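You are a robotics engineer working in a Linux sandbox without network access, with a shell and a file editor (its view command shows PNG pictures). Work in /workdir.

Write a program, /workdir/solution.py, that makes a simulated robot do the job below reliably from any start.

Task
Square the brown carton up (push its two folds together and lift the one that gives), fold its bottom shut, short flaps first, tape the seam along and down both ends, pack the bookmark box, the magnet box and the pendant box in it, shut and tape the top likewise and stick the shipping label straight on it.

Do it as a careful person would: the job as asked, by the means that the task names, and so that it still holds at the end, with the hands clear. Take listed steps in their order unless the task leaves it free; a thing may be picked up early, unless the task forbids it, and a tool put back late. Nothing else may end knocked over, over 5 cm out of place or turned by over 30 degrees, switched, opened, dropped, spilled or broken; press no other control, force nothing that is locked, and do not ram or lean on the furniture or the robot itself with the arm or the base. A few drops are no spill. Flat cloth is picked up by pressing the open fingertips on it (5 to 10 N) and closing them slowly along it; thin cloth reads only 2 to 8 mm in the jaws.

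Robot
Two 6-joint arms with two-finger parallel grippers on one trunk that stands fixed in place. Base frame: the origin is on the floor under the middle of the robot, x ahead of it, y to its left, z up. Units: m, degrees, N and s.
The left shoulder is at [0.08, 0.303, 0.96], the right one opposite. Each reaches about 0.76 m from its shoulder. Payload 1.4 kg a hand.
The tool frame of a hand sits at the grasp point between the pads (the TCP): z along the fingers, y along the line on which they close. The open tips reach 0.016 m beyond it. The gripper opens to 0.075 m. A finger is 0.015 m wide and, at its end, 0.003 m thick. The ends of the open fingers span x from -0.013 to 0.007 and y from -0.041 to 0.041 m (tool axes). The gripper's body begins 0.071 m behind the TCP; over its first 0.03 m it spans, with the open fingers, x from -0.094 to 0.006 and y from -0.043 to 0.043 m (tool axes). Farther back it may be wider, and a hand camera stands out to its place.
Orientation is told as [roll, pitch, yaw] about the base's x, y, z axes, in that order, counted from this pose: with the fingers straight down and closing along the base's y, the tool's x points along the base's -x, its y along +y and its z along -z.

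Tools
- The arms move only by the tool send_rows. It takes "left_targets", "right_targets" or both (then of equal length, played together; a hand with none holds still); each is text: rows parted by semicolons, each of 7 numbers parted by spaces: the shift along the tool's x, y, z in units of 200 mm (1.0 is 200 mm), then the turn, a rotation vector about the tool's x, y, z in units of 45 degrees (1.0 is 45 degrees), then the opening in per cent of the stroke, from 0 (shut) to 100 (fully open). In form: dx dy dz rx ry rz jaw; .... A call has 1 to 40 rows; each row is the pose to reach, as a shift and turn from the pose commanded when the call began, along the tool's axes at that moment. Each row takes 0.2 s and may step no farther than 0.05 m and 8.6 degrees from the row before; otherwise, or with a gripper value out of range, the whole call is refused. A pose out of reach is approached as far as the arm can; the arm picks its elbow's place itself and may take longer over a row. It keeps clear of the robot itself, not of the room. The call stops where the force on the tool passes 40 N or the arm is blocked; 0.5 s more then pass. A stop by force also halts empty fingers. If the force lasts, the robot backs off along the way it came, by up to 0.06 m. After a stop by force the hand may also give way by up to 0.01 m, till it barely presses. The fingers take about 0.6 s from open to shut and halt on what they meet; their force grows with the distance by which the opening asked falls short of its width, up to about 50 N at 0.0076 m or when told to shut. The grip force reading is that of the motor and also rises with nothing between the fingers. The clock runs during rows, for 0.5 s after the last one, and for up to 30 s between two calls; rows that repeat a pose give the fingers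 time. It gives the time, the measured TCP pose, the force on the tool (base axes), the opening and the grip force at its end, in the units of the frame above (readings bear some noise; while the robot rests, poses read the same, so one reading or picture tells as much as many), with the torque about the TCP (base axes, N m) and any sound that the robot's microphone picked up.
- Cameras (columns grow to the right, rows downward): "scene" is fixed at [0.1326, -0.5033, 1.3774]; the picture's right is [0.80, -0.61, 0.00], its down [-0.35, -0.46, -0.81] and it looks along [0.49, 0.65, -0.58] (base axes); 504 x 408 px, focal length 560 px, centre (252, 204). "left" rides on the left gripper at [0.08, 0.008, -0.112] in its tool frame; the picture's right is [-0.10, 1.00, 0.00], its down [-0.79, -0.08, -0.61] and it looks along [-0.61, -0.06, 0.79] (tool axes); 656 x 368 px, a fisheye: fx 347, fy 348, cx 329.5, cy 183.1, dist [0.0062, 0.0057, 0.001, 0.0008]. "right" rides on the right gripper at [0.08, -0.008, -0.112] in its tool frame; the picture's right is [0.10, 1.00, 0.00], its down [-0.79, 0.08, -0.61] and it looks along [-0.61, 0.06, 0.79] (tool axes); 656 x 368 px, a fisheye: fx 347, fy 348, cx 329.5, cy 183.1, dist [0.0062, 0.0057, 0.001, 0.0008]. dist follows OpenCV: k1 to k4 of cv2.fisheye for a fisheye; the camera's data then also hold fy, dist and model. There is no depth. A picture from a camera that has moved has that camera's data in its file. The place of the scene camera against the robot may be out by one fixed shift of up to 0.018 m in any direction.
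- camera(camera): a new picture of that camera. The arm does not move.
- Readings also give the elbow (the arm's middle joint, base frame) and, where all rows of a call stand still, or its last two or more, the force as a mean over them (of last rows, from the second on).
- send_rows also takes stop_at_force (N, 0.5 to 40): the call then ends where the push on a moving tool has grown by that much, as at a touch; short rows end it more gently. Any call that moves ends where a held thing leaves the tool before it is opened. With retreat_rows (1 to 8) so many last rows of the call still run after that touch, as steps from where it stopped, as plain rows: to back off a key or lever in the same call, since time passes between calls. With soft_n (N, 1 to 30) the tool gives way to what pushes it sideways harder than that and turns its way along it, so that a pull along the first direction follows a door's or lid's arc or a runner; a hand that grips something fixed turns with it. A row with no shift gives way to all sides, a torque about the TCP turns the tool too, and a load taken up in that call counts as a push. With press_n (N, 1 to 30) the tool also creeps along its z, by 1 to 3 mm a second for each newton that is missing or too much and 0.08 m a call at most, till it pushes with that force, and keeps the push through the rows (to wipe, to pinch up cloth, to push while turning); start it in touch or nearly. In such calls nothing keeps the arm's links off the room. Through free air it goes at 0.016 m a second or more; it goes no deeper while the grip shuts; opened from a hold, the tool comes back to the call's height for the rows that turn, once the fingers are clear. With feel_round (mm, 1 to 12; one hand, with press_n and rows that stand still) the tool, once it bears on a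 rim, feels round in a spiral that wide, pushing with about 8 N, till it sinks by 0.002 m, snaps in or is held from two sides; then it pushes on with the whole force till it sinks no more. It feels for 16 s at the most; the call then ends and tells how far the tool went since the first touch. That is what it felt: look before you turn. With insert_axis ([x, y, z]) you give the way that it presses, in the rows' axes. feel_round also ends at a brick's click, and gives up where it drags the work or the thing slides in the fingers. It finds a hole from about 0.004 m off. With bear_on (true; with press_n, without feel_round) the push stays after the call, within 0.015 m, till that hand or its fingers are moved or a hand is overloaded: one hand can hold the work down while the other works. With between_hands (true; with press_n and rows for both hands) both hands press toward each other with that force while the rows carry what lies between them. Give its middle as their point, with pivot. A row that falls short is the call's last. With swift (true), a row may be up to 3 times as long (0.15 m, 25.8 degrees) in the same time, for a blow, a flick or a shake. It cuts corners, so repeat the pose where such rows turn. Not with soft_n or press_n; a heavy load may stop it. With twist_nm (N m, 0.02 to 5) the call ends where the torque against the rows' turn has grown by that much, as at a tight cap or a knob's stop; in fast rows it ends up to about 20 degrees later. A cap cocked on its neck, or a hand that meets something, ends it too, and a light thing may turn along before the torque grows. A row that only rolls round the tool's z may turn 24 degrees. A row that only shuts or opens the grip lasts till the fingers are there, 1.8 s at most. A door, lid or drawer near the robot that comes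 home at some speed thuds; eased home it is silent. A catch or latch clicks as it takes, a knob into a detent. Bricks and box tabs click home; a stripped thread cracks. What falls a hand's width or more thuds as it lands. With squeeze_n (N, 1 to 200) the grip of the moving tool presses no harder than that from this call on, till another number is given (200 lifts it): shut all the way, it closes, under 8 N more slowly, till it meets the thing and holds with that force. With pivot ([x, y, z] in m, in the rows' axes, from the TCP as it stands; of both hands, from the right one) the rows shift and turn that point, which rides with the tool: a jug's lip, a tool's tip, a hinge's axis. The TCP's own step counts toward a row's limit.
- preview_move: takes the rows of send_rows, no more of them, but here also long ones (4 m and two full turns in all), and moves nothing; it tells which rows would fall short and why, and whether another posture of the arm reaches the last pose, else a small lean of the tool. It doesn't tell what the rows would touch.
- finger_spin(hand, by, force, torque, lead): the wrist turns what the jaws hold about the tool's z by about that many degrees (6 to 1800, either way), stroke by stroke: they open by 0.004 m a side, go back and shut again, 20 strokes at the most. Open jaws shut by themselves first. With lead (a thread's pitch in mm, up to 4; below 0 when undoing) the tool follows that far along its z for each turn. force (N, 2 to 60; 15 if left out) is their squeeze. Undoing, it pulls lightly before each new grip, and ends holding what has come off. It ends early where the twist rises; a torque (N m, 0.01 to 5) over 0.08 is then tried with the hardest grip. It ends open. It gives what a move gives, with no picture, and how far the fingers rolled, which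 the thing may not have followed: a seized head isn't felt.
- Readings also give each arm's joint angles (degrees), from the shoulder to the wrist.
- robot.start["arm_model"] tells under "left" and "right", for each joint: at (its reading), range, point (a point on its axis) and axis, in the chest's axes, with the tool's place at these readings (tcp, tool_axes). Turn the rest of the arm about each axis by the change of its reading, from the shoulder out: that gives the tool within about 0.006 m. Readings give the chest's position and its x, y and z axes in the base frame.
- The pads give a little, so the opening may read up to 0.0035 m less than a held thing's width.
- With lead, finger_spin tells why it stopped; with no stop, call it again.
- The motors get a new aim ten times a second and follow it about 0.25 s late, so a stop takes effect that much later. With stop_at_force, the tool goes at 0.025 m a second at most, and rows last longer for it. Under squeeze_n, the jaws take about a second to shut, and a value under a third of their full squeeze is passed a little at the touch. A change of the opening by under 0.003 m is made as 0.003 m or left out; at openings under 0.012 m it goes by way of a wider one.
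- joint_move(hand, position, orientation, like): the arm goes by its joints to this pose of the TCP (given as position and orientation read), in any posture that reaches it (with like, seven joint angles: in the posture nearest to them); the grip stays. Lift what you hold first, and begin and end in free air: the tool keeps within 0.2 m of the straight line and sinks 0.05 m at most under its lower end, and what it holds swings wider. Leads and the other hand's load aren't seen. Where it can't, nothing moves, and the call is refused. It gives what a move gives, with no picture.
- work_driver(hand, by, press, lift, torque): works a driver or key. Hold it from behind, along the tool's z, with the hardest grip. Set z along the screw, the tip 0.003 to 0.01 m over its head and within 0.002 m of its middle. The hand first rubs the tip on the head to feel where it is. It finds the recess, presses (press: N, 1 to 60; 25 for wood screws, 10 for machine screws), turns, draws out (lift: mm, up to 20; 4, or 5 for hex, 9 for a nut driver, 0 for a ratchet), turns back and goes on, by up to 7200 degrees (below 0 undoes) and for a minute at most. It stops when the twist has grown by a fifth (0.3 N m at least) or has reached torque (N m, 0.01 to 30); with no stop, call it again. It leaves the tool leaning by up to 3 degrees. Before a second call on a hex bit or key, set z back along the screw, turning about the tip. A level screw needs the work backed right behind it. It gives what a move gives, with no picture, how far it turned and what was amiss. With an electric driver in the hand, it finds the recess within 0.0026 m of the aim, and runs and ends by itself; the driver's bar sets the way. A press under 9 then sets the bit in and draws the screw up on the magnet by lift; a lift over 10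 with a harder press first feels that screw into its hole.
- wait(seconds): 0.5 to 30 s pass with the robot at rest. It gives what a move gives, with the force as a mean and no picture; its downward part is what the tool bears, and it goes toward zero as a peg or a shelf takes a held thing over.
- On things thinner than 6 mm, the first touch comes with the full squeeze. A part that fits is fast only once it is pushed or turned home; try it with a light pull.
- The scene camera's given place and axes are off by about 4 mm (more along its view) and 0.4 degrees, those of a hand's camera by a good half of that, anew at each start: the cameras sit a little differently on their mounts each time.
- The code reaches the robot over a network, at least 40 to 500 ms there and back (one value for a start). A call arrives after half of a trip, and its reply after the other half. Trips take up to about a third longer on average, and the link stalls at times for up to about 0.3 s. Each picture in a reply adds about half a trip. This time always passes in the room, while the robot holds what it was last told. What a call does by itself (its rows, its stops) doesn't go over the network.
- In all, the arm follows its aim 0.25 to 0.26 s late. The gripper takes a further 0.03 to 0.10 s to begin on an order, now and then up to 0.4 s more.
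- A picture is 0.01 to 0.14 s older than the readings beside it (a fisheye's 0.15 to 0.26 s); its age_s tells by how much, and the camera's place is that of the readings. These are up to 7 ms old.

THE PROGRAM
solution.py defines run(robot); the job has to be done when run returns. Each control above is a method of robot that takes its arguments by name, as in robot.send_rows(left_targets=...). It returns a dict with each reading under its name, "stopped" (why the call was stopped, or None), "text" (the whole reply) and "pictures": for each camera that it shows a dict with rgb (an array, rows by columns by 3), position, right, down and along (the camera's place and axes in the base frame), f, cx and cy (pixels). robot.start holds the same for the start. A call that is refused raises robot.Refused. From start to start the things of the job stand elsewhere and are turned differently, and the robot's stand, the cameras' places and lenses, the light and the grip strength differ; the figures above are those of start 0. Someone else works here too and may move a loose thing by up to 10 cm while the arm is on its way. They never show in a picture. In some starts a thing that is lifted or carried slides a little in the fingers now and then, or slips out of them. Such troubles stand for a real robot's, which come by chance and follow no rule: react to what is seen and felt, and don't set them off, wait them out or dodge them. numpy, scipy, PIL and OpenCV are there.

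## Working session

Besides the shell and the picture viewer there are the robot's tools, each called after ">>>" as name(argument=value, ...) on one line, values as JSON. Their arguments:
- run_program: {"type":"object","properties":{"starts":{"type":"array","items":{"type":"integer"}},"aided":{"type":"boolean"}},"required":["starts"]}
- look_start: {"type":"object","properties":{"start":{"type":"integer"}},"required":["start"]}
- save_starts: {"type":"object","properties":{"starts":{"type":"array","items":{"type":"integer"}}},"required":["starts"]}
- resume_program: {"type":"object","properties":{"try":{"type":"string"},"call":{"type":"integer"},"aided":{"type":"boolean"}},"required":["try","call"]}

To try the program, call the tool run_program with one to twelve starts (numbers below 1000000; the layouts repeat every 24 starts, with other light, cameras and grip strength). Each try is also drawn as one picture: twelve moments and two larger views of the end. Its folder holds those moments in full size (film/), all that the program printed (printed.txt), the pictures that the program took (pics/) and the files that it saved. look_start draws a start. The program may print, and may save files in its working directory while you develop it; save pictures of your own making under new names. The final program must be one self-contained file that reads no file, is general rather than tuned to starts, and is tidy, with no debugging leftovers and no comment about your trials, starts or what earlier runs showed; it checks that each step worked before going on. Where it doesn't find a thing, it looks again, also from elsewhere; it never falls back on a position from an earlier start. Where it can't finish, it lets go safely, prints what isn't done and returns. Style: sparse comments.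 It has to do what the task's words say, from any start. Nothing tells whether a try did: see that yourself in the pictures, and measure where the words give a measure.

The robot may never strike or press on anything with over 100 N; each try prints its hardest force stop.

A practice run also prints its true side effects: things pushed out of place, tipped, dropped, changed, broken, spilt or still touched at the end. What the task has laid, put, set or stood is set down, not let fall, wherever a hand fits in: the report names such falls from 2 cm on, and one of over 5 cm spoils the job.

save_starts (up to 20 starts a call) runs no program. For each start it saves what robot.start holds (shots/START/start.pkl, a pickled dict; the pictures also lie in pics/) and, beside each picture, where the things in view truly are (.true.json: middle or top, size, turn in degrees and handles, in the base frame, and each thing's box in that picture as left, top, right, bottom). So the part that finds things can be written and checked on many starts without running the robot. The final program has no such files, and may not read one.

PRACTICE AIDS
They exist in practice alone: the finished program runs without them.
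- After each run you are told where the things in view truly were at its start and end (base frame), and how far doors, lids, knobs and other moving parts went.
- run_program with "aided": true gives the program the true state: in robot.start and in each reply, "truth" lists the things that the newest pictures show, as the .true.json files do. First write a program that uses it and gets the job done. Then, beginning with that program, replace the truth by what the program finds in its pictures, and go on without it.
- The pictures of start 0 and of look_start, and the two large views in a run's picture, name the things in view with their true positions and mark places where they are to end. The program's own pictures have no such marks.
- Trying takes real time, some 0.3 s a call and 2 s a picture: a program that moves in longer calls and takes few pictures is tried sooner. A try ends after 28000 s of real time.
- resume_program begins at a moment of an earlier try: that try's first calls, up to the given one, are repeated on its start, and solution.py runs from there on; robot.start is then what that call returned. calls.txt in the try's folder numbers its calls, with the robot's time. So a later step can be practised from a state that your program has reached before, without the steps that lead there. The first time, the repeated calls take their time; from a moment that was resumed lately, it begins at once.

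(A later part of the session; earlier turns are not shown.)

```bash
cd /workdir && cat src/h_calib.py src/i_poses.py src/j_place.py
```

```text
# ---------------------------------------------------------------- calibration on the flat carton

CAMERA = vec(0.08, 0, -0.112)


def looking(eye, target, down, aside=0.0):
    """The tool pose whose camera stands at eye and shows the target at the fingertips, or that far aside."""
    R = aim(np.subtract(target, eye), -np.asarray(down, float)) @ rot(EX, aside) @ rot(EY, 29)
    return pose(eye - R @ CAMERA, R)


def in_sight(T, points):
    """The share of the points that the camera of a hand at T sees past its shut fingers."""
    x, y, z = ((apply(inv(T), points) - CAMERA) @ rot(EY, -37.7)).T
    aside, rise = np.abs(np.degrees(np.arctan2(y, z))), np.degrees(np.arctan2(x, np.hypot(y, z)))
    return ((aside < 48) & (rise < 26) & (rise > -13) & (aside > 0.75 * (14 - rise))).mean()


def viewpoints(hand, target, distances, elevations, count, aside=0.0):
    dice = np.random.default_rng(1)
    for _ in range(count):
        up, round_, roll = dice.uniform(*elevations), dice.uniform(0, 360), dice.uniform(0, 360)
        ray = vec(cos(up) * cos(round_), cos(up) * sin(round_), sin(up))
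        down = rot(ray, roll) @ np.cross(ray, EX + EY * 0.1)
        T = looking(target + ray * dice.uniform(*distances), target, down, dice.uniform(-aside, aside))
        if room(hand, T) > 10:
            yield T


def varied(hand, poses, count, start):
    """Poses that differ most in their joint angles, in a handy order."""
    Q = np.array([solve_arm(hand, T)[0] for T in poses])
    spread = Q / vec(12, 25, 25, 30, 25, 45)
    picks = [int(np.linalg.norm(spread - spread.mean(0), axis=1).argmin())]
    while len(picks) < min(count, len(poses)):
        picks.append(int(np.linalg.norm(spread[:, None] - spread[picks], axis=-1).min(1).argmax()))
    order, q = [], solve_arm(hand, start)[0]
    while picks:
        picks.sort(key=lambda i: -np.abs(Q[i] - q).max())
        order.append(picks.pop())
        q = Q[order[-1]]
    return [poses[i] for i in order]


def nudge(x):
    return pose(x[:3] * 0.001, expm(np.radians(x[3:])))


def flat_marks(view, flat, reach, eye=None):
    field = view.field("warm")
    found = [trace(view, field, edges, flat, reach, eye, edges is FLAT_SLOTS) for edges in (FLAT_RIMS, FLAT_SLOTS)]
    return [np.vstack([f[i] for f in found]) for i in range(3)]


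def match_flat(view, flat, first, reaches):
    """The carton's edges in a picture whose camera is not quite at the pose first."""
    x = np.zeros(6)
    for reach in reaches:
        marks = flat_marks(view, flat, reach, first @ nudge(x))
        fit = least_squares(lambda x: np.r_[misfit(view, marks, flat, first @ nudge(x)), x[:3] / 30, x[3:] / 10],
                            x, loss="cauchy", f_scale=max(0.7, reach / 6), max_nfev=25)
        x = fit.x
    good = np.abs(fit.fun[:-6]) < 1.2
    return [m[good] for m in marks] if good.sum() >= 60 else None


def adjust(rig, views, flat):
    """Fit the joints' offsets and sag, the cameras' seats and the carton's pose to all pictures."""
    seat = vec(2, 2, 2, 0.25, 0.25, 0.25)
    prior = np.r_[[1, 2, 2, 3, 3, 3, 0, 2, 2, 10, 10, 10] * 2, seat, seat, seat * (6, 6, 6, 2, 2, 2), 50, 50, 10]

    def adopt(x, views):
        x = x * prior
        rig.offset.update(left=x[:12].reshape(2, 6), right=x[12:24].reshape(2, 6))
        rig.mount.update(left=nudge(x[24:30]), right=nudge(x[30:36]), scene=nudge(x[36:42]))
        for view in views:
            rig.repose(view)
        return slid(flat, x[42:])

    def errors(x):
        T = adopt(x, [view for view, _ in pairs])
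        return [misfit(view, marks, T) for view, marks in pairs]

    x, T = np.zeros(len(prior)), flat
    for first in (True, False, False):
        pairs = []
        for view in views:
            rough = spot_flat([view], T, 0.07) if first else T
            marks = None if rough is None else match_flat(view, T, T @ inv(rough) @ view.T, (20, 12, 6, 3)[2 - 2 * first:])
            pairs += [] if marks is None else [(view, marks)]
        for loss, scale in (("soft_l1", 1.5), ("cauchy", 0.5))[1 - first:]:
            x = least_squares(lambda x: np.r_[np.concatenate([[]] + errors(x)) * 0.2, x], x, loss=loss, f_scale=scale, max_nfev=12).x
        fitting = [view.name for (view, _), e in zip(pairs, errors(x)) if np.sqrt(np.mean(e ** 2)) < 2.5]
        print("  calib", [round(float(np.sqrt(np.mean(e ** 2))), 1) for e in errors(x)])  # DEBUG
        T = adopt(x, views)
    rig.recount()
    return T, min(fitting.count(h) for h in HANDS) >= 5
# ---------------------------------------------------------------- hand poses
# A carton frame lies on the table; its x runs along the seam to the robot's right, its y away from the robot.

TIP = vec(-0.003, 0, 0.016)
FOLD_TILT = {"left": 30, "right": 24}
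FOLD_CORNER = {"left": 0.0028, "right": 0.0023}
FLOOR = 0.011


def up(T, height):
    return shifted(T, EZ * height)


def tip_at(point, R, spot=TIP):
    return pose(point - R @ spot, R)


def inward(C, hand):
    return -MIRROR[hand] * C[:3, 0]


def end_axes(C, hand, tilt, pitch, skew=0.0):
    """Shut fingers at the hand's end of the carton, tilted away from it and pitched toward the robot."""
    upright = aim(inward(C, hand) * sin(tilt) - EZ * cos(tilt), -C[:3, 1])
    return rot(EZ, -MIRROR[hand] * skew) @ rot(C[:3, 0], pitch) @ upright


def at_fold(C, hand, along, height, tilt=None):
    R = end_axes(C, hand, FOLD_TILT[hand] if tilt is None else tilt, 20, 12)
    corner = (0.007, 0.003 * np.sign(R[:, 1] @ inward(C, hand)), 0.016)
    return tip_at(apply(C, (along, 0, height + FOLD_CORNER[hand])), R, corner)


def on_ridge(C, angle, force):
    """The right fingers on the raised fold while the end walls stand at this angle."""
    point = apply(C, (0.1145 + 0.15 * cos(angle), 0, 0.007 + 0.15 * sin(angle)))
    slant = max(0, 115 - angle)
    push = -(EZ * cos(slant) + C[:3, 0] * sin(slant)) * force
    return pushing("right", tip_at(point, end_axes(C, "right", -40, 28), (-0.003, 0, 0.003)), (push, point))


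def on_end(C, hand, across, height, pitch, force=0.0, off=0.0, weight=0.0):
    """One fingertip on an end wall; two of them make a hinge."""
    R, n = end_axes(C, hand, 30, pitch, 9), inward(C, hand)
    point = apply(C, (0, across, height)) - n * (HALF_L + off)
    T = tip_at(point, R, TIP + (0, 0.003 * np.sign(R[:, 1] @ n), 0))
    return pushing(hand, T, (n * force + EZ * weight / 2, point))


FINGER_RIDGES = np.vstack([chain((x, s * 0.003, 0.016), (back, s * 0.0143, -0.025), 21) - TIP
                           for x, back in ((0.006, 0.008), (-0.012, -0.05)) for s in (-1, 1)])


def on_flap(hand, hinge, inside, angle, radius, R, force=0.0, off=0.0):
    """The fingers against the outside of a flap that has turned inward by this angle."""
    outside, outward = EZ * sin(angle) - inside * cos(angle), inside * sin(angle) + EZ * cos(angle)
    ridges = FINGER_RIDGES @ R.T
    deepest = (ridges[ridges @ outward < 0.075 - radius] @ outside).min()
    point = hinge + outward * radius + outside * (0.0035 + off)
    return pushing(hand, tip_at(point - outside * deepest, R), (-outside * force, point))


def on_short_flap(C, hand, deck, angle, force=0.0, off=0.0):
    n = inward(C, hand)
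    R = end_axes(C, hand, np.interp(angle, (0, 60, 110, 140), (30, 25, 14, 3)), 20)
    return on_flap(hand, apply(C, (0, -0.012, deck - 0.0065)) - n * 0.11, n, angle, 0.057, R, force, off)


def on_long_flap(C, hand, deck, angle, force=0.0, off=0.0):
    """The left hand pushes the near flap, the right hand hooks the far one."""
    s = MIRROR[hand]
    R = end_axes(C, hand, 36, np.interp(angle, (0, 70), (33, 20)))
    hinge = apply(C, (s * np.interp(angle, (30, 80), (0, 0.012)), s * 0.075, deck - 0.0022))
    return on_flap(hand, hinge, -s * C[:3, 1], angle, 0.057, R, force, off)


def astride(C, height, force=0.0, along=-0.07):
    """The open left fingers on both long flaps."""
    point = apply(C, (along, 0, height))
    return pushing("left", tip_at(point, aim(C[:3, 0] - EZ, -C[:3, 0]), (0.007, 0, 0.016)), (-EZ * force, point))


def steadying(C, height, style, force=0.0):
    """The shut left fingers on the top, out of the gun's way."""
    along, across, bearing, slope, roll = style
    ahead, point = C[:3, 0] * cos(bearing) - C[:3, 1] * sin(bearing), apply(C, (along, across, height))
    R = aim(ahead * cos(slope) - EZ * sin(slope), -ahead) @ rot(EZ, roll)
    return pushing("left", tip_at(point, R), (-EZ * force, point))


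# The gun's frame lies on the table under it. It is turned with one grasp and worked with the other.
GUN_WEIGHT, GUN_MASS, ROLLER = 4.7, vec(0.025, -0.005, 0.026), vec(0.1415, -0.0505, 0.029)
TURNING = pose((-0.058, -0.018, 0.024), aim(EX * sin(25) - EZ * cos(25), -EX))
WORKING = pose((-0.046, -0.018, 0.024), aim(-EZ, EX))
GUN_GRASPS = [TURNING, WORKING] + [pose((-0.058, -0.018, 0.024), aim(EX * sin(a) - EZ * cos(a), -EX)) for a in (0, 40)]
GUN_BALLS = np.vstack([chain((-0.145, -0.018, 0.029, 0.017), (-0.02, -0.018, 0.029, 0.017), 6),
                       [(0.037 + 0.03 * cos(a), 0.0075 + 0.03 * sin(a), 0.029, 0.029) for a in range(0, 360, 45)],
                       [(0.095, -0.035, 0.029, 0.029), (*ROLLER, 0.024)]])


def bearing_gun(G, grasp, *loads):
    return pushing("right", G @ grasp, (EZ * GUN_WEIGHT, apply(G, GUN_MASS)), *loads)


def rolling(C, along, height, lean):
    """The gun with its roller's axle at this place over the seam, its handle leaning to the left."""
    u = C[:3, 0]
    x, y = u * sin(lean) - EZ * cos(lean), u * cos(lean) + EZ * sin(lean)
    return tip_at(apply(C, (along, 0, height)), np.column_stack([x, y, np.cross(x, y)]), ROLLER)


def taping(C, along, height, lean, force=0.0, bearing=90.0):
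    """The right hand's pose for it; bearing tells from where the roller presses: 0 right, 90 above, 180 left."""
    G = rolling(C, along, height, lean)
    return bearing_gun(G, WORKING, (-(C[:3, 0] * cos(bearing) + EZ * sin(bearing)) * force, apply(G, ROLLER)))


def box_balls(name):
    size = BOXES[name][1]
    r = size[2] / 2
    xs, ys = [np.linspace(-1, 1, math.ceil(s / r / 2) + 1) * (s / 2 - 0.7 * r) for s in size[:2]]
    return np.array([(x, y, r, r) for x in xs for y in ys])


def box_grasp(name, turn, lean, offset=0.0):
    """The hand in a box's frame; it leans toward its camera's side and grips that much off the middle."""
    tips = 0.008 if name == "bookmark" else 0.012
    height = tips + 0.016 * cos(lean) + max(0.008 * sin(lean), -0.013 * sin(lean))
    return flat_pose(0, 0, turn, 0) @ pose((offset, 0, height), aim(-EZ * cos(lean) - EX * sin(lean), EX))


PACKING_OFFSET = 0.016
SEATS = {"bookmark": (-0.031, FLOOR, -14), "magnet": (0.029, FLOOR, 14), "pendant": (0.027, FLOOR + 0.03, 12)}


def packing_way(C, name, lean):
    """Poses of the right hand from above the flaps down to the box's seat; the heel goes in before the camera."""
    across, floor, tilt = SEATS[name]
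    held = box_grasp(name, 0, lean, PACKING_OFFSET)
    reach = BOXES[name][1] / 2
    height = floor + held[2, 3] * cos(tilt) + reach[1] * abs(sin(tilt)) + reach[0] * abs(sin(lean + 7)) - 0.001
    keys = ((0.03, 0.005, 0.235, 18), (0.03, 0.003, 0.17, 8), (0.03, 0, 0.115, 0), (0.014, across * 0.8, 0.088, tilt * 0.8),
            (0.014, across, max(0.066, height + 0.008), tilt), (PACKING_OFFSET, across, height, tilt))
    return [C @ pose((a, b, z), rot(EX, t) @ box_grasp(name, 0, -7)[:3, :3]) for a, b, z, t in keys]


def label_grasp(twist, pitch, side):
    return pose((0.002 - LABEL_HALF[0], 0, FEEDER_TOP + 0.002), rot(EZ, twist) @ aim(EX * cos(pitch) - EZ * sin(pitch), side * EY))
# ---------------------------------------------------------------- the work place

BENCH = Block(pose((-0.1, 0, 0.45)), (0.25, 0.6, 0.45))
GUN_PARTS = (((-0.085, -0.018, 0.029), (0.07, 0.013, 0.029)), ((0.037, 0.0075, 0.029), (0.053, 0.053, 0.029)),
             ((0.12, -0.04, 0.029), (0.035, 0.025, 0.029)))
FLAT_BULK = ((0.075, 0, 0.006), (0.185, FLAP_END, 0.006))


def rest_pose(hand):
    return arm_frames(hand, vec(4, 0, 92, 68, 90, 0))[-1]


def lying(T, size):
    return Block(up(T, size[2] / 2), np.asarray(size) / 2)


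def gun_blocks(G):
    return [Block(G @ pose(centre), half) for centre, half in GUN_PARTS]


def beside(balls, blocks):
    return min([1.0] + [float((b.distance(balls[:, :3]) - balls[:, 3]).min()) for b in blocks])


def first_good(options, score, enough):
    """The first option that scores enough, else the best; and its score."""
    best = (None, -1.0)
    for option in options:
        value = score(option)
        if value > best[1]:
            best = (option, value)
        if value >= enough:
            break
    return best


class Place:
    """What stands where, how to look at it, and free travel between it."""

    def __init__(self, robot):
        self.rig = Rig(robot)
        self.boxes, self.gun, self.label, self.carton = {}, None, None, None
        self.form, self.shear, self.bulk = None, 0.0, FLAT_BULK
        self.edge, self.wall, self.back = None, 0.41, 0.39
        self.load, self.carried, self.station = dict.fromkeys(HANDS), None, None
        self.gun_home = self.gun_turned = None

    def blocks(self, *skip):
        out = [BENCH, Block(pose((0.4, self.wall + 0.5, 1.0)), (1.0, 0.5, 1.0)),
               Block(self.edge @ pose((self.back, 0, 0), rot(EY, 20)) @ pose((0.2, 0, 0.1)), (0.2, 0.32, 0.25))]
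        out += [lying(T, BOXES[name][1]) for name, T in self.boxes.items() if name not in skip]
        if self.gun is not None and "gun" not in skip:
            out += gun_blocks(self.gun)
        if self.label is not None and "label" not in skip:
            out.append(lying(self.label @ pose((0.026, 0, 0)), (0.12, 0.118, FEEDER_TOP)))
        if self.carton is not None and "carton" not in skip:
            out.append(Block(self.carton @ pose(self.bulk[0]), self.bulk[1]))
        return out

    def on_table(self, balls):
        return float((apply(inv(self.edge), balls[:, :3])[:, 0] - balls[:, 3]).min())

    def slack(self, hand, poses, blocks, jaw=0.0, partner=None):
        """The least clearance (m) over some poses; a degree of room in the joints counts as 2 mm."""
        least = room(hand, *poses) * 0.002
        for T in poses if least > 0 else ():
            balls = arm_balls(hand, T, jaw)
            least = min(least, clearance(balls, blocks), beside(placed(T, tip_balls(jaw)), blocks),
                        1.0 if partner is None else apart(balls, partner))
        return least

    def partner(self, hand):
        h, rig = other(hand), self.rig
        balls = arm_balls(h, rig.at[h], rig.jaw[h])
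        return balls if self.load[h] is None else np.vstack([balls, placed(rig.at[h], self.load[h])])

    def travel(self, hand, goal, jaw=None, extra=()):
        rig, load = self.rig, self.load[hand]
        for _ in range(3):
            way = free_way(hand, rig.cmd[hand], goal, self.blocks() + list(extra), self.partner(hand), load,
                           rig.jaw[hand] if jaw is None else jaw)
            stop = rig.move(speed=0.2 if load is None else 0.14, turn=40, jaw=jaw, **{hand: way})
            off = gap(rig.at[hand], goal)
            if not stop and off[0] < 0.035 and off[1] < 10:
                return
            print("  travel trouble", hand, stop, off)  # DEBUG
            rig.resync(hand)
        raise Failed(f"the {hand} arm does not get through")

    def rest(self, *hands):
        for h in hands:
            if max(gap(self.rig.cmd[h], rest_pose(h))) > 0.01:
                self.travel(h, rest_pose(h), jaw=0.0)

    def back_off(self):
        rig = self.rig
        rig.resync(*HANDS)
        rig.move(speed=0.06, **{h: up(rig.at[h], 0.04) for h in HANDS})

    def snapshot(self, hand):
        self.rig.wait(0.5)
        return self.rig.look(hand)

    def view_from(self, hand, target, distances=(0.22, 0.3), elevations=(50, 90), near=None, avoid=(), extra=(), show=None, side=EZ):
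        """A picture of a point from its given side, in a posture close to near and far from the pictures in avoid."""
        blocks, partner = self.blocks() + list(extra), self.partner(hand)
        q = solve_arm(hand, self.rig.cmd[hand] if near is None else near)[0]

        def cost(T):
            eye = apply(T, CAMERA)
            return (np.abs(solve_arm(hand, T)[0] - q).max() + 600 * max(0, 0.52 - unit(eye - target) @ side)
                    + (0 if show is None else 250 * (1 - in_sight(T, show)))
                    + sum(1500 * max(0, 0.15 - norm(eye - v.T[:3, 3])) for v in avoid))

        for T in sorted(viewpoints(hand, target, distances, elevations, 4000, 0 if show is None else 32), key=cost):
            if self.slack(hand, [T], blocks, partner=partner) > 0.02:
                self.travel(hand, T, jaw=0.0, extra=extra)
                return [self.snapshot(hand)]
        return []

    def seek(self, finder, name, hand, target, views=(), **where):
        """Run a finder on the given pictures, then on new ones from further places."""
        views = list(views)
        found = finder(views) if views else None
        for attempt in range(4):
            if found is not None:
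                return found
            if attempt == 2:
                where.update(distances=(0.3, 0.45), elevations=(35, 90))
            views += self.view_from(hand, target, avoid=views, **where)
            found = finder(views[-1:]) if views else None
            if found is None and attempt:
                found = finder(views + [self.rig.look("scene")])
        if found is None:
            raise Failed(f"the {name} is not to be seen")
        return found

    def hunt(self, finder, name, near, views=(), extra=()):
        """Like seek, but all over the table, beginning near a point."""
        views = list(views)
        spots = [apply(self.edge, (x, y, 0)) for x in (0.1, 0.3) for y in (-0.42, -0.14, 0.14, 0.36)]
        spots = [near] + sorted(spots, key=lambda spot: norm(spot - near))
        found = finder(views) if views else None
        while found is None and spots:
            spot = spots.pop(0)
            hand = HANDS[int(spot[1] < 0)]
            self.rest(other(hand))
            new = self.view_from(hand, spot, (0.28, 0.42), (42, 90), extra=extra)
            views += new
            found = finder(new) if new else None
            found = finder(views) if found is None and len(views) > 1 else found
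        if found is None:
            raise Failed(f"the {name} is not to be seen")
        return found

    def inspect(self, finder, name, hand, grasp, target, jaw):
        """Find a thing anew from close by, if possible with the hand already turned for its grasp."""
        T, views = tip_at(target, grasp[:3, :3], (-0.03, 0, 0.105)), []
        if unit(apply(T, CAMERA) - target)[2] > 0.65 and self.slack(hand, [T], self.blocks(), jaw, self.partner(hand)) > 0.012:
            self.travel(hand, T, jaw=jaw)
            views = [self.snapshot(hand)]
        return self.seek(finder, name, hand, target, views, near=up(grasp, 0.08))

    def set_carton(self, T, form):
        self.carton, self.form = T, form
        self.bulk = ((0, 0, form.half[2]), form.half + 0.003)

    def view_carton(self, hand, finder):
        near = on_end(self.carton, hand, -0.02, self.form.height + 0.03, 20, off=0.05)
        end = MIRROR[hand] * HALF_L
        show = [(end, y, z) for y in (-0.04, 0.04) for z in np.linspace(0.02, self.form.height - 0.02, 4)]
        show += [self.form.half * (x, y, z) for x in (-1, 1) for y in (-1, 1) for z in (0, 2)]
        return self.seek(finder, "carton", hand, apply(self.carton, (0, 0, self.form.half[2])), distances=(0.33, 0.42),
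                         elevations=(32, 55), near=near, show=apply(self.carton, show), side=-inward(self.carton, hand))

    def measure(self, *hands):
        """Find the opened carton anew with each of these hands; returns each picture with its own finding."""
        def finder(views):
            T, shear, share = find_carton(views[-1], self.form, self.carton)
            if share > 0.4:
                self.carton = T
            return (views[-1], T, shear) if share > 0.6 and views[-1].name in HANDS else None

        for _ in range(2):
            before, found = self.carton, []
            for h in hands:
                found.append(self.view_carton(h, finder))
            self.carton, self.shear = blend(found[0][1], found[-1][1], 0.5), (found[0][2] + found[-1][2]) / 2
            if gap(before, self.carton)[0] < 0.04:
                break
        return [f[:2] for f in found]

    def survey(self):
        rig = self.rig
        views = [rig.look(c, data) for c, data in rig.robot.start["pictures"].items()]
        clutter = [Block(pose((0.8, 0, TABLE)), (0.6, 1.0, FEEDER_TOP))]
        for attempt in range(3):
            flat = spot_flat(views)
            if flat is None:
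                rig.move(**{h: rest_pose(h) for h in HANDS})
                views = [rig.look(c) for c in ("scene",) + HANDS]
                continue
            self.edge = find_table_edge(views, flat)
            if self.edge is None:
                self.edge = flat @ flat_pose(0.075, -FLAP_END, 90, 0)
            self.rest("right", "left")
            views = [self.snapshot(h) for h in HANDS]
            for h in HANDS:
                blocks, partner = self.blocks() + clutter, self.partner(h)
                poses = [T for T in viewpoints(h, apply(flat, FLAT_BULK[0]), (0.29, 0.38), (50, 90), 2500)
                         if abs(T[:3, 1] @ flat[:3, 0]) > 0.45 and self.slack(h, [T], blocks, partner=partner) > 0.022]
                for T in varied(h, poses, 9, rig.cmd[h]) if poses else ():
                    self.travel(h, T, extra=clutter)
                    views.append(self.snapshot(h))
                self.travel(h, rest_pose(h), extra=clutter)
            views.append(rig.look("scene"))
            self.carton, sound = adjust(rig, views, flat)
            if sound:
                break
            views = views[-1:] + [rig.look(c) for c in HANDS]
        else:
            raise Failed("the flat carton cannot be measured")
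        edge = find_table_edge(views, self.carton)
        self.edge = self.edge if edge is None else edge
        left, right = apply(self.edge, (0.22, 0.32, 0)), apply(self.edge, (0.25, -0.35, 0))
        self.label = self.hunt(find_label, "label", left + self.edge[:3, 0] * 0.1, views, clutter)
        for name in BOXES:
            self.boxes[name] = self.hunt(lambda v: find_box(v, name), name + " box", left, views, clutter)
        self.gun = self.hunt(find_gun, "tape gun", right, views, clutter)
        self.widen()

    def widen(self):
        """The wall and the leaflet lie beyond all things."""
        corners = [apply(T, BOXES[name][1] * (a, b, 0)) for name, T in self.boxes.items() for a in (-0.5, 0.5) for b in (-0.5, 0.5)]
        self.wall = max(self.wall, max(p[1] for p in corners + [apply(self.label, (0, 0.06, 0))]) + 0.07)
        self.back = max(self.back, apply(inv(self.edge), corners)[:, 0].max() + 0.03)
```

```bash
cd /workdir && cat src/k_boxes.py src/l_gun.py
```

```text
# ---------------------------------------------------------------- moving the boxes

GENTLY = {"stop_at_force": 14}
PACKING_LEANS = (-7, 0, -14)
ALL_LEANS = (0, 12, -12, 24, -24, 36, 44, 50)


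def box_jaw(name):
    return min(STROKE, BOXES[name][1][1] + 0.024)


class Boxes(Place):
    def grasp_for(self, name, T, blocks, hands=HANDS, packing=False):
        """A hand and its grasp (turn, lean, offset) for a box at T, or None."""
        turns = range(0, 360, 90 if name == "pendant" else 180)
        options = [(h, (turn + twist, lean, PACKING_OFFSET if packing else 0.0))
                   for twist in (0, -14, 14) for lean in (PACKING_LEANS if packing else ALL_LEANS) for turn in turns for h in hands]

        def score(option):
            H = T @ box_grasp(name, *option[1])
            return self.slack(option[0], [H, up(H, 0.05)], blocks, box_jaw(name))

        option, value = first_good(options, score, 0.01)
        return option if value > 0.005 else None

    def packable(self, name, T, blocks):
        return self.grasp_for(name, T, blocks, ["right"], True)

    def spot_for(self, name, keep_out, suits):
        """A free place that the box can be brought to and that suits; returns the hand, the grasp and the place."""
        T, blocks, balls = self.boxes[name], self.blocks(name), box_balls(name)
        spots = [flat_pose(x, y, yaw) for x in np.arange(0.26, 0.62, 0.025) for y in np.arange(-0.6, 0.4, 0.025)
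                 for yaw in range(0, 90 if name == "pendant" else 180, 15)]
        spots.sort(key=lambda S: norm(S[:3, 3] - T[:3, 3]))
        ways = [(h, (turn + twist, lean, 0.0)) for twist in (0, -14, 14) for lean in ALL_LEANS
                for turn in range(0, 360, 90 if name == "pendant" else 180) for h in HANDS]

        def free(S, hand, grasp):
            H = S @ box_grasp(name, *grasp)
            return self.slack(hand, [H, up(H, 0.05)], blocks, box_jaw(name)) > 0.007

        ways = [way for way in ways if free(T, *way)]
        ways = list({(h, grasp[1]): (h, grasp) for h, grasp in reversed(ways)}.values())[::-1]
        for S in spots if ways else ():
            there = placed(S, balls)
            if self.on_table(there) < 0.012 or beside(there, blocks) < 0.022 or beside(there, keep_out) < 0.008 or not suits(S):
                continue
            for hand, grasp in ways:
                for turn in range(0, 360, 90 if name == "pendant" else 180):
                    if free(S, hand, (turn, grasp[1], 0.0)):
                        return hand, grasp, S @ flat_pose(0, 0, turn, 0)
        return None

    def locate(self, name, hand, grasp):
        """Look at a box again; tells whether it still lies about where it was."""
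        old, size = self.boxes[name], BOXES[name][1]
        new = self.inspect(lambda views: find_box(views, name, old[:3, 3]), name + " box", hand,
                           old @ box_grasp(name, *grasp), old[:3, 3] + EZ * size[2], box_jaw(name))
        turn = wrap(heading(new[:3, 0]) - heading(old[:3, 0]), 90 if name == "pendant" else 180)
        self.boxes[name] = flat_pose(*new[:2, 3], heading(old[:3, 0]) + turn)
        return norm(new[:3, 3] - old[:3, 3]) < 0.015 and abs(turn) < 9

    def pick(self, name, hand, grasp):
        rig = self.rig
        if not self.locate(name, hand, grasp):
            return False
        H = self.boxes[name] @ box_grasp(name, *grasp)
        if self.slack(hand, [H, up(H, 0.05)], self.blocks(name), box_jaw(name)) < 0.003:
            return False
        self.travel(hand, up(H, 0.05), jaw=box_jaw(name))
        if not rig.move(speed=0.05, hold=1, options=GENTLY, **{hand: H}):
            if abs(rig.grip(hand, 0, squeeze=10) - BOXES[name][1][1] + 0.001) < 0.005:
                self.load[hand] = placed(inv(box_grasp(name, 0, *grasp[1:])), box_balls(name))
                self.carried = (hand, name, self.boxes.pop(name), H)
                rig.move(speed=0.06, hold=1, **{hand: up(H, 0.04)})
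                return True
        rig.grip(hand, box_jaw(name))
        rig.move(**{hand: up(H, 0.06)})
        return False

    def set_down(self, hand, name, place, H):
        rig = self.rig
        self.travel(hand, up(H, 0.04))
        rig.move(speed=0.05, hold=1, options=GENTLY, **{hand: H})
        rig.grip(hand, box_jaw(name))
        self.load[hand], self.carried, self.boxes[name] = None, None, place
        rig.move(**{hand: up(H, 0.06)})

    def shift(self, name, plan):
        hand, grasp, place = plan
        self.rest(other(hand))
        if self.pick(name, hand, grasp):
            self.set_down(hand, name, place, place @ box_grasp(name, 0, grasp[1]))

    def clear_table(self, keep_out):
        """Move the boxes that lie in the way, or that the carton would hide, to where they can be fetched later."""
        standing = Block(up(self.station, OPEN.height / 2), OPEN.half + 0.008)
        for _ in range(8):
            for name, T in self.boxes.items():
                later = self.blocks(name, "carton") + [standing]
                if beside(placed(T, box_balls(name)), keep_out) < 0 or not self.grasp_for(name, T, later):
                    break
            else:
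                return
            plan = (self.spot_for(name, keep_out, lambda S: S[1, 3] < self.station[1, 3] and self.packable(name, S, later))
                    or self.spot_for(name, keep_out + [self.staging()], lambda S: self.grasp_for(name, S, later)))
            if plan is None:
                break
            self.shift(name, plan)
        raise Failed(f"the {name} box cannot be moved out of the way")

    def staging(self):
        """Where the left hand passes boxes to the right one."""
        return Block(self.station @ pose((-0.2, -0.06, 0)), (0.1, 0.11, 0.05))

    def fetch(self, name):
        """Get a box into the right hand, by way of the table if need be; returns the grasp."""
        for _ in range(8):
            blocks = self.blocks(name)
            direct = self.packable(name, self.boxes[name], blocks)
            if direct:
                self.rest("left")
                if self.pick(name, *direct):
                    return direct[1]
                continue
            plan = self.spot_for(name, [], lambda S: self.packable(name, S, blocks))
            if plan:
                self.shift(name, plan)
                continue
            for rival, T in self.boxes.items():
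                if rival != name and beside(placed(T, box_balls(rival)), [self.staging()]) < 0:
                    plan = self.spot_for(rival, [self.staging()], lambda S: True)
                    if plan:
                        self.shift(rival, plan)
                        break
            else:
                break
        raise Failed(f"the {name} box cannot be taken")

    def lies_inside(self, name):
        middle, views = apply(self.carton, (0, 0, 0.05)), []
        for _ in range(2):
            views += self.view_from("right", middle, (0.3, 0.36), (72, 90), avoid=views, show=apply(self.carton, INSIDE))
            if views and box_area(views[-1], name, self.carton) > 0.25:
                return True
        return False

    def pack(self, name):
        rig = self.rig
        for _ in range(3):
            if name not in self.boxes:
                break
            self.rest("left")
            self.measure("right")
            lean = self.fetch(name)[1]
            way = packing_way(self.carton, name, lean)
            self.travel("right", way[0])
            try:
                stop = rig.move(right=way[1:], speed=0.05, turn=20, hold=1, options=GENTLY)
            except Slipped:
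                stop = None
            st(rig, "seat", ["right"]); rig.look("right")  # DEBUG
            out = [T for T in way[::-1] if T[2, 3] > rig.at["right"][2, 3] + 0.005] or way[:1]
            if stop and rig.at["right"][2, 3] > way[-1][2, 3] + 0.012:
                rig.move(right=out, speed=0.06, turn=20)
                self.set_down(*self.carried)
            else:
                rig.grip("right", BOXES[name][1][1] + 0.007)
                self.load["right"], self.carried = None, None
                rig.move(right=out, speed=0.06, turn=20)
        if name in self.boxes or not self.lies_inside(name):
            raise Failed(f"the {name} box does not go in")
# ---------------------------------------------------------------- the tape gun

GUN_JAW = 0.05
END, TAIL = HALF_L + 0.008, 0.057


class Gun(Boxes):
    def gun_spot(self, keep_out):
        """A place and a turn in which the gun can be set down with one grasp and taken with the other."""
        blocks, home = self.blocks("gun"), self.gun_home
        spots = [flat_pose(home[0, 3] + x, home[1, 3] + y, yaw) for x in np.arange(-0.2, 0.081, 0.02)
                 for y in np.arange(-0.12, 0.061, 0.02) for yaw in range(40, 111, 7)]

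        def score(G):
            balls = placed(G, GUN_BALLS)
            holds = [up(G @ grasp, z) for grasp in (TURNING, WORKING) for z in (0, 0.08)]
            return min(room("right", *holds) * 0.002, beside(balls, blocks + keep_out), self.on_table(balls[6:]), 0.022
                       ) - 0.03 * abs(G[1, 3] - home[1, 3]) - 0.01 * abs(G[0, 3] - home[0, 3])

        G, value = first_good(spots, score, 1)
        if value < 0:
            raise Failed("there is no room to turn the tape gun")
        return G

    def locate_gun(self, grasp):
        old = self.gun
        self.gun = self.inspect(lambda views: find_gun(views, old[:3, 3]), "tape gun", "right", old @ grasp,
                                apply(old, (-0.04, -0.01, 0.045)), STROKE)

    def can_grasp(self, G, grasp):
        return self.slack("right", [G @ grasp, up(G @ grasp, 0.06)], self.blocks("gun"), GUN_JAW) > 0.004

    def take_gun(self, grasp):
        """Tells whether the gun is in the hand, which then stands a little above its place."""
        rig = self.rig
        self.locate_gun(grasp)
        G = self.gun
        if not self.can_grasp(G, grasp):
            return False
        self.travel("right", up(G @ grasp, 0.06), jaw=GUN_JAW)
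        if not rig.move(right=up(G @ grasp, 0.002), speed=0.05, hold=1, options=GENTLY):
            if 0.017 < rig.grip("right", 0, squeeze=200) < 0.026:
                self.gun, self.carried = None, ("right", "gun", G, grasp)
                self.load["right"] = placed(inv(grasp), GUN_BALLS)
                rig.move(right=[bearing_gun(up(G, z), grasp) for z in (0.003, 0.04)], speed=0.05, hold=1)
                return True
        rig.grip("right", GUN_JAW)
        rig.move(right=up(G @ grasp, 0.08))
        return False

    def put_gun(self, G):
        rig, grasp = self.rig, self.carried[-1]
        self.travel("right", bearing_gun(up(G, 0.04), grasp))
        rig.move(right=[bearing_gun(up(G, 0.002), grasp), up(G @ grasp, 0.002)], speed=0.04, hold=1)
        rig.grip("right", GUN_JAW)
        self.gun, self.load["right"], self.carried = G, None, None
        rig.move(right=up(rig.cmd["right"], 0.08))

    def turn_gun(self, G):
        """Bring the gun to this pose on the table, in stages if no one grasp does it, and see that it lies there."""
        for _ in range(6):
            off, turn = norm(self.gun[:3, 3] - G[:3, 3]), wrap(heading(self.gun[:3, 0]) - heading(G[:3, 0]))
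            if off < 0.02 and abs(turn) < 7:
                return
            stages = [(G @ flat_pose(0, 0, turn * s, 0), grasp) for s in (0, 0.25, 0.5, 0.75) for grasp in GUN_GRASPS]
            stages = [(goal, grasp) for goal, grasp in stages if self.can_grasp(self.gun, grasp) and self.can_grasp(goal, grasp)]
            if not stages:
                break
            goal, grasp = stages[0]
            if self.take_gun(grasp):
                self.put_gun(goal)
                self.locate_gun(grasp)
        raise Failed("the tape gun cannot be moved")

    def hold_gun(self):
        for _ in range(4):
            if not self.can_grasp(self.gun, WORKING):
                self.turn_gun(self.gun_turned)
            if self.take_gun(WORKING):
                return
        raise Failed("the tape gun cannot be taken")

    def steadying_for(self, C, deck):
        """The gun's lean for the left end wall, and two poses for the left hand clear of it: one waiting, one holding."""
        sweeps, blocks = {}, self.blocks("carton")
        for lean in (56, 62, 68, 74, 80, 86):
            guns = [rolling(C, a, deck + z, lean) for a, z in ((-0.1, 0.012), (-0.13, 0), (-0.13, -0.057))]
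            body = np.vstack([placed(G, GUN_BALLS) for G in guns])
            if min(self.slack("right", [G @ WORKING for G in guns], blocks, 0.022), beside(body, blocks)) > 0.006:
                sweeps[lean] = np.vstack([body] + [arm_balls("right", G @ WORKING, 0.022) for G in guns])
        if not sweeps:
            raise Failed("the tape gun does not reach the carton's left end")
        top, dice = [Block(up(C, deck / 2), (0.114, 0.079, deck / 2))], np.random.default_rng(0)
        low, high = vec(-0.06, -0.055, -70, 35, -120), vec(0.05, -0.03, 20, 80, 60)

        def score(style):
            poses = [steadying(C, deck + z, style) for z in (0, 0.03)]
            balls = arm_balls("left", poses[0], 0)
            worst = min(room("left", *poses) * 0.001 - 0.01, beside(balls, top) - 0.004)
            if worst < 0:
                return worst - 0.1, 0
            return max((min(apart(balls, sweep), 0.04) - 0.0003 * abs(lean - 68), lean) for lean, sweep in sweeps.items())

        style = max(dice.uniform(low, high, (200, 5)), key=score)
        best = score(style)
        for size in np.geomspace(0.1, 0.02, 150):
            trial = np.clip(style + (high - low) * dice.normal(0, size, 5), low, high)
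            style, best = max((style, best), (trial, score(trial)), key=lambda pair: pair[1])
        print("   steadying", best, style)  # DEBUG
        if best[0] < 0.003:
            raise Failed("the left hand cannot steady the carton")
        waits = [arm_frames("left", vec(a, b, 85, 55, 90, 0))[-1] for a in (10, 0, -8, -15) for b in (-10, -25)]
        aside = first_good(waits, lambda T: self.slack("left", [T], blocks, partner=sweeps[best[1]]), 0.04)[0]
        return best[1], aside, style

    def roller(self):
        return apply(inv(self.carton) @ self.rig.at["right"] @ inv(WORKING), ROLLER)

    def roll(self, *keys):
        """Lead the gun through keys of taping(); tells whether that ran out tape in one piece."""
        rig, rig.heard = self.rig, ""
        stop = rig.move(right=[taping(self.carton, *key) for key in keys], speed=0.04, turn=20, hold=1)
        print("     roll", (self.roller() * 1000).round(), (rig.force("right") + EZ * 4.7) @ self.carton[:3, :3], rig.heard)  # DEBUG
        return not stop and "rip" in rig.heard and "snap" not in rig.heard

    def meet_wall(self, along, height, lean):
        """Press the roller on an end wall and return where it meets it."""
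        for _ in range(3):
            self.roll((along, height, lean, 5, 0 if along > 0 else 180))
            before, along = along, self.roller()[0]
            if abs(along - before) < 0.004:
                break
        return along

    def first_half(self, deck, C):
        """Up the right end wall and along the seam, while the left hand keeps the flaps down."""
        rig, axle = self.rig, deck + 0.012
        self.travel("right", taping(C, END + 0.04, deck - TAIL + 0.01, 0))
        self.travel("left", astride(C, deck + 0.08), jaw=STROKE)
        rig.move(left=astride(C, deck + 0.02), speed=0.05)
        rig.move(left=[astride(C, deck + 0.005), astride(C, deck, 13)], speed=0.04, hold=1, jaw=0.044)
        self.roll((END + 0.012, deck - TAIL, 0))
        self.carton = C @ pose((self.meet_wall(END, deck - TAIL, 0) - END, 0, 0))
        good = self.roll((END, deck - 0.005, 0, 5, 0), (END - 0.002, axle + 0.002, 0, 4.5, 15), (0.1, axle + 0.002, 0, 5, 70))
        if good and self.roller()[0] > 0.104:
            self.roll((0.106, axle + 0.016, 0), (0.098, axle + 0.012, 0), (0.098, axle, 0, 5))
        good = (good and self.roller()[0] < 0.105 and self.roll((0.09, axle, 0, 9), (0.01, axle, 0, 10))
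                and abs(self.roller()[2] - axle + 0.004) < 0.016)
        if not good:
            along, _, height = self.roller()
            self.roll((along + 0.012, height + 0.005, 0), (along + 0.02, deck + 0.1, 0))
        rig.move(left=[astride(C, deck + 0.005), astride(C, deck + 0.05, along=-0.11)], speed=0.08)
        return good

    def second_half(self, deck, C, lean, aside, style):
        """On along the seam and down the left end wall, where the left hand steadies the carton."""
        rig, axle = self.rig, deck + 0.012
        self.bulk = ((0, 0, deck / 2), (HALF_L, HALF_W, deck / 2))
        self.travel("left", aside, jaw=0.0)
        good = self.roll((-0.04, axle, lean * 0.15, 9), (-0.075, axle, lean * 0.5, 8), (-0.09, axle, lean, 7))
        if good:
            self.travel("left", steadying(C, deck + 0.03, style))
            rig.move(left=[steadying(C, deck + 0.002, style), steadying(C, deck, style, 12)], speed=0.04, hold=1)
            self.roll((-0.11, axle, lean, 6), (-END - 0.008, axle - 0.004, lean, 4), (-END - 0.004, deck - 0.008, lean, 2, 180))
            wall = self.meet_wall(-END, deck - 0.012, lean)
            good = self.roller()[2] < deck + 0.002 and self.roll((wall, deck - TAIL, lean, 5, 180))
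            self.roll((wall - 0.016, self.roller()[2], lean))
            rig.move(left=[steadying(C, deck + 0.002, style), steadying(C, deck + 0.035, style)], speed=0.06)
            self.travel("left", aside)
        self.roll((-0.138, max(self.roller()[2], deck - 0.01), lean), (-0.128, deck + 0.03, lean * 0.8),
                  (-0.1, deck + 0.075, lean * 0.5), (-0.05, deck + 0.105, lean * 0.2))
        return good

    def tape(self, deck):
        """One strip from wall to wall, torn off as the gun leaves; tells whether it is whole."""
        self.hold_gun()
        C = self.carton
        self.measure("left")
        if gap(C, self.carton)[0] > 0.02 or gap(C, self.carton)[1] > 7:
            self.put_gun(self.gun_turned)
            return False
        self.carton = C
        plan = self.steadying_for(C, deck)
        good = self.first_half(deck, C) and self.second_half(deck, C, *plan)
        self.rig.look("scene"); print("   taped", good, angles())  # DEBUG
        self.put_gun(self.gun_turned)
        return good
```

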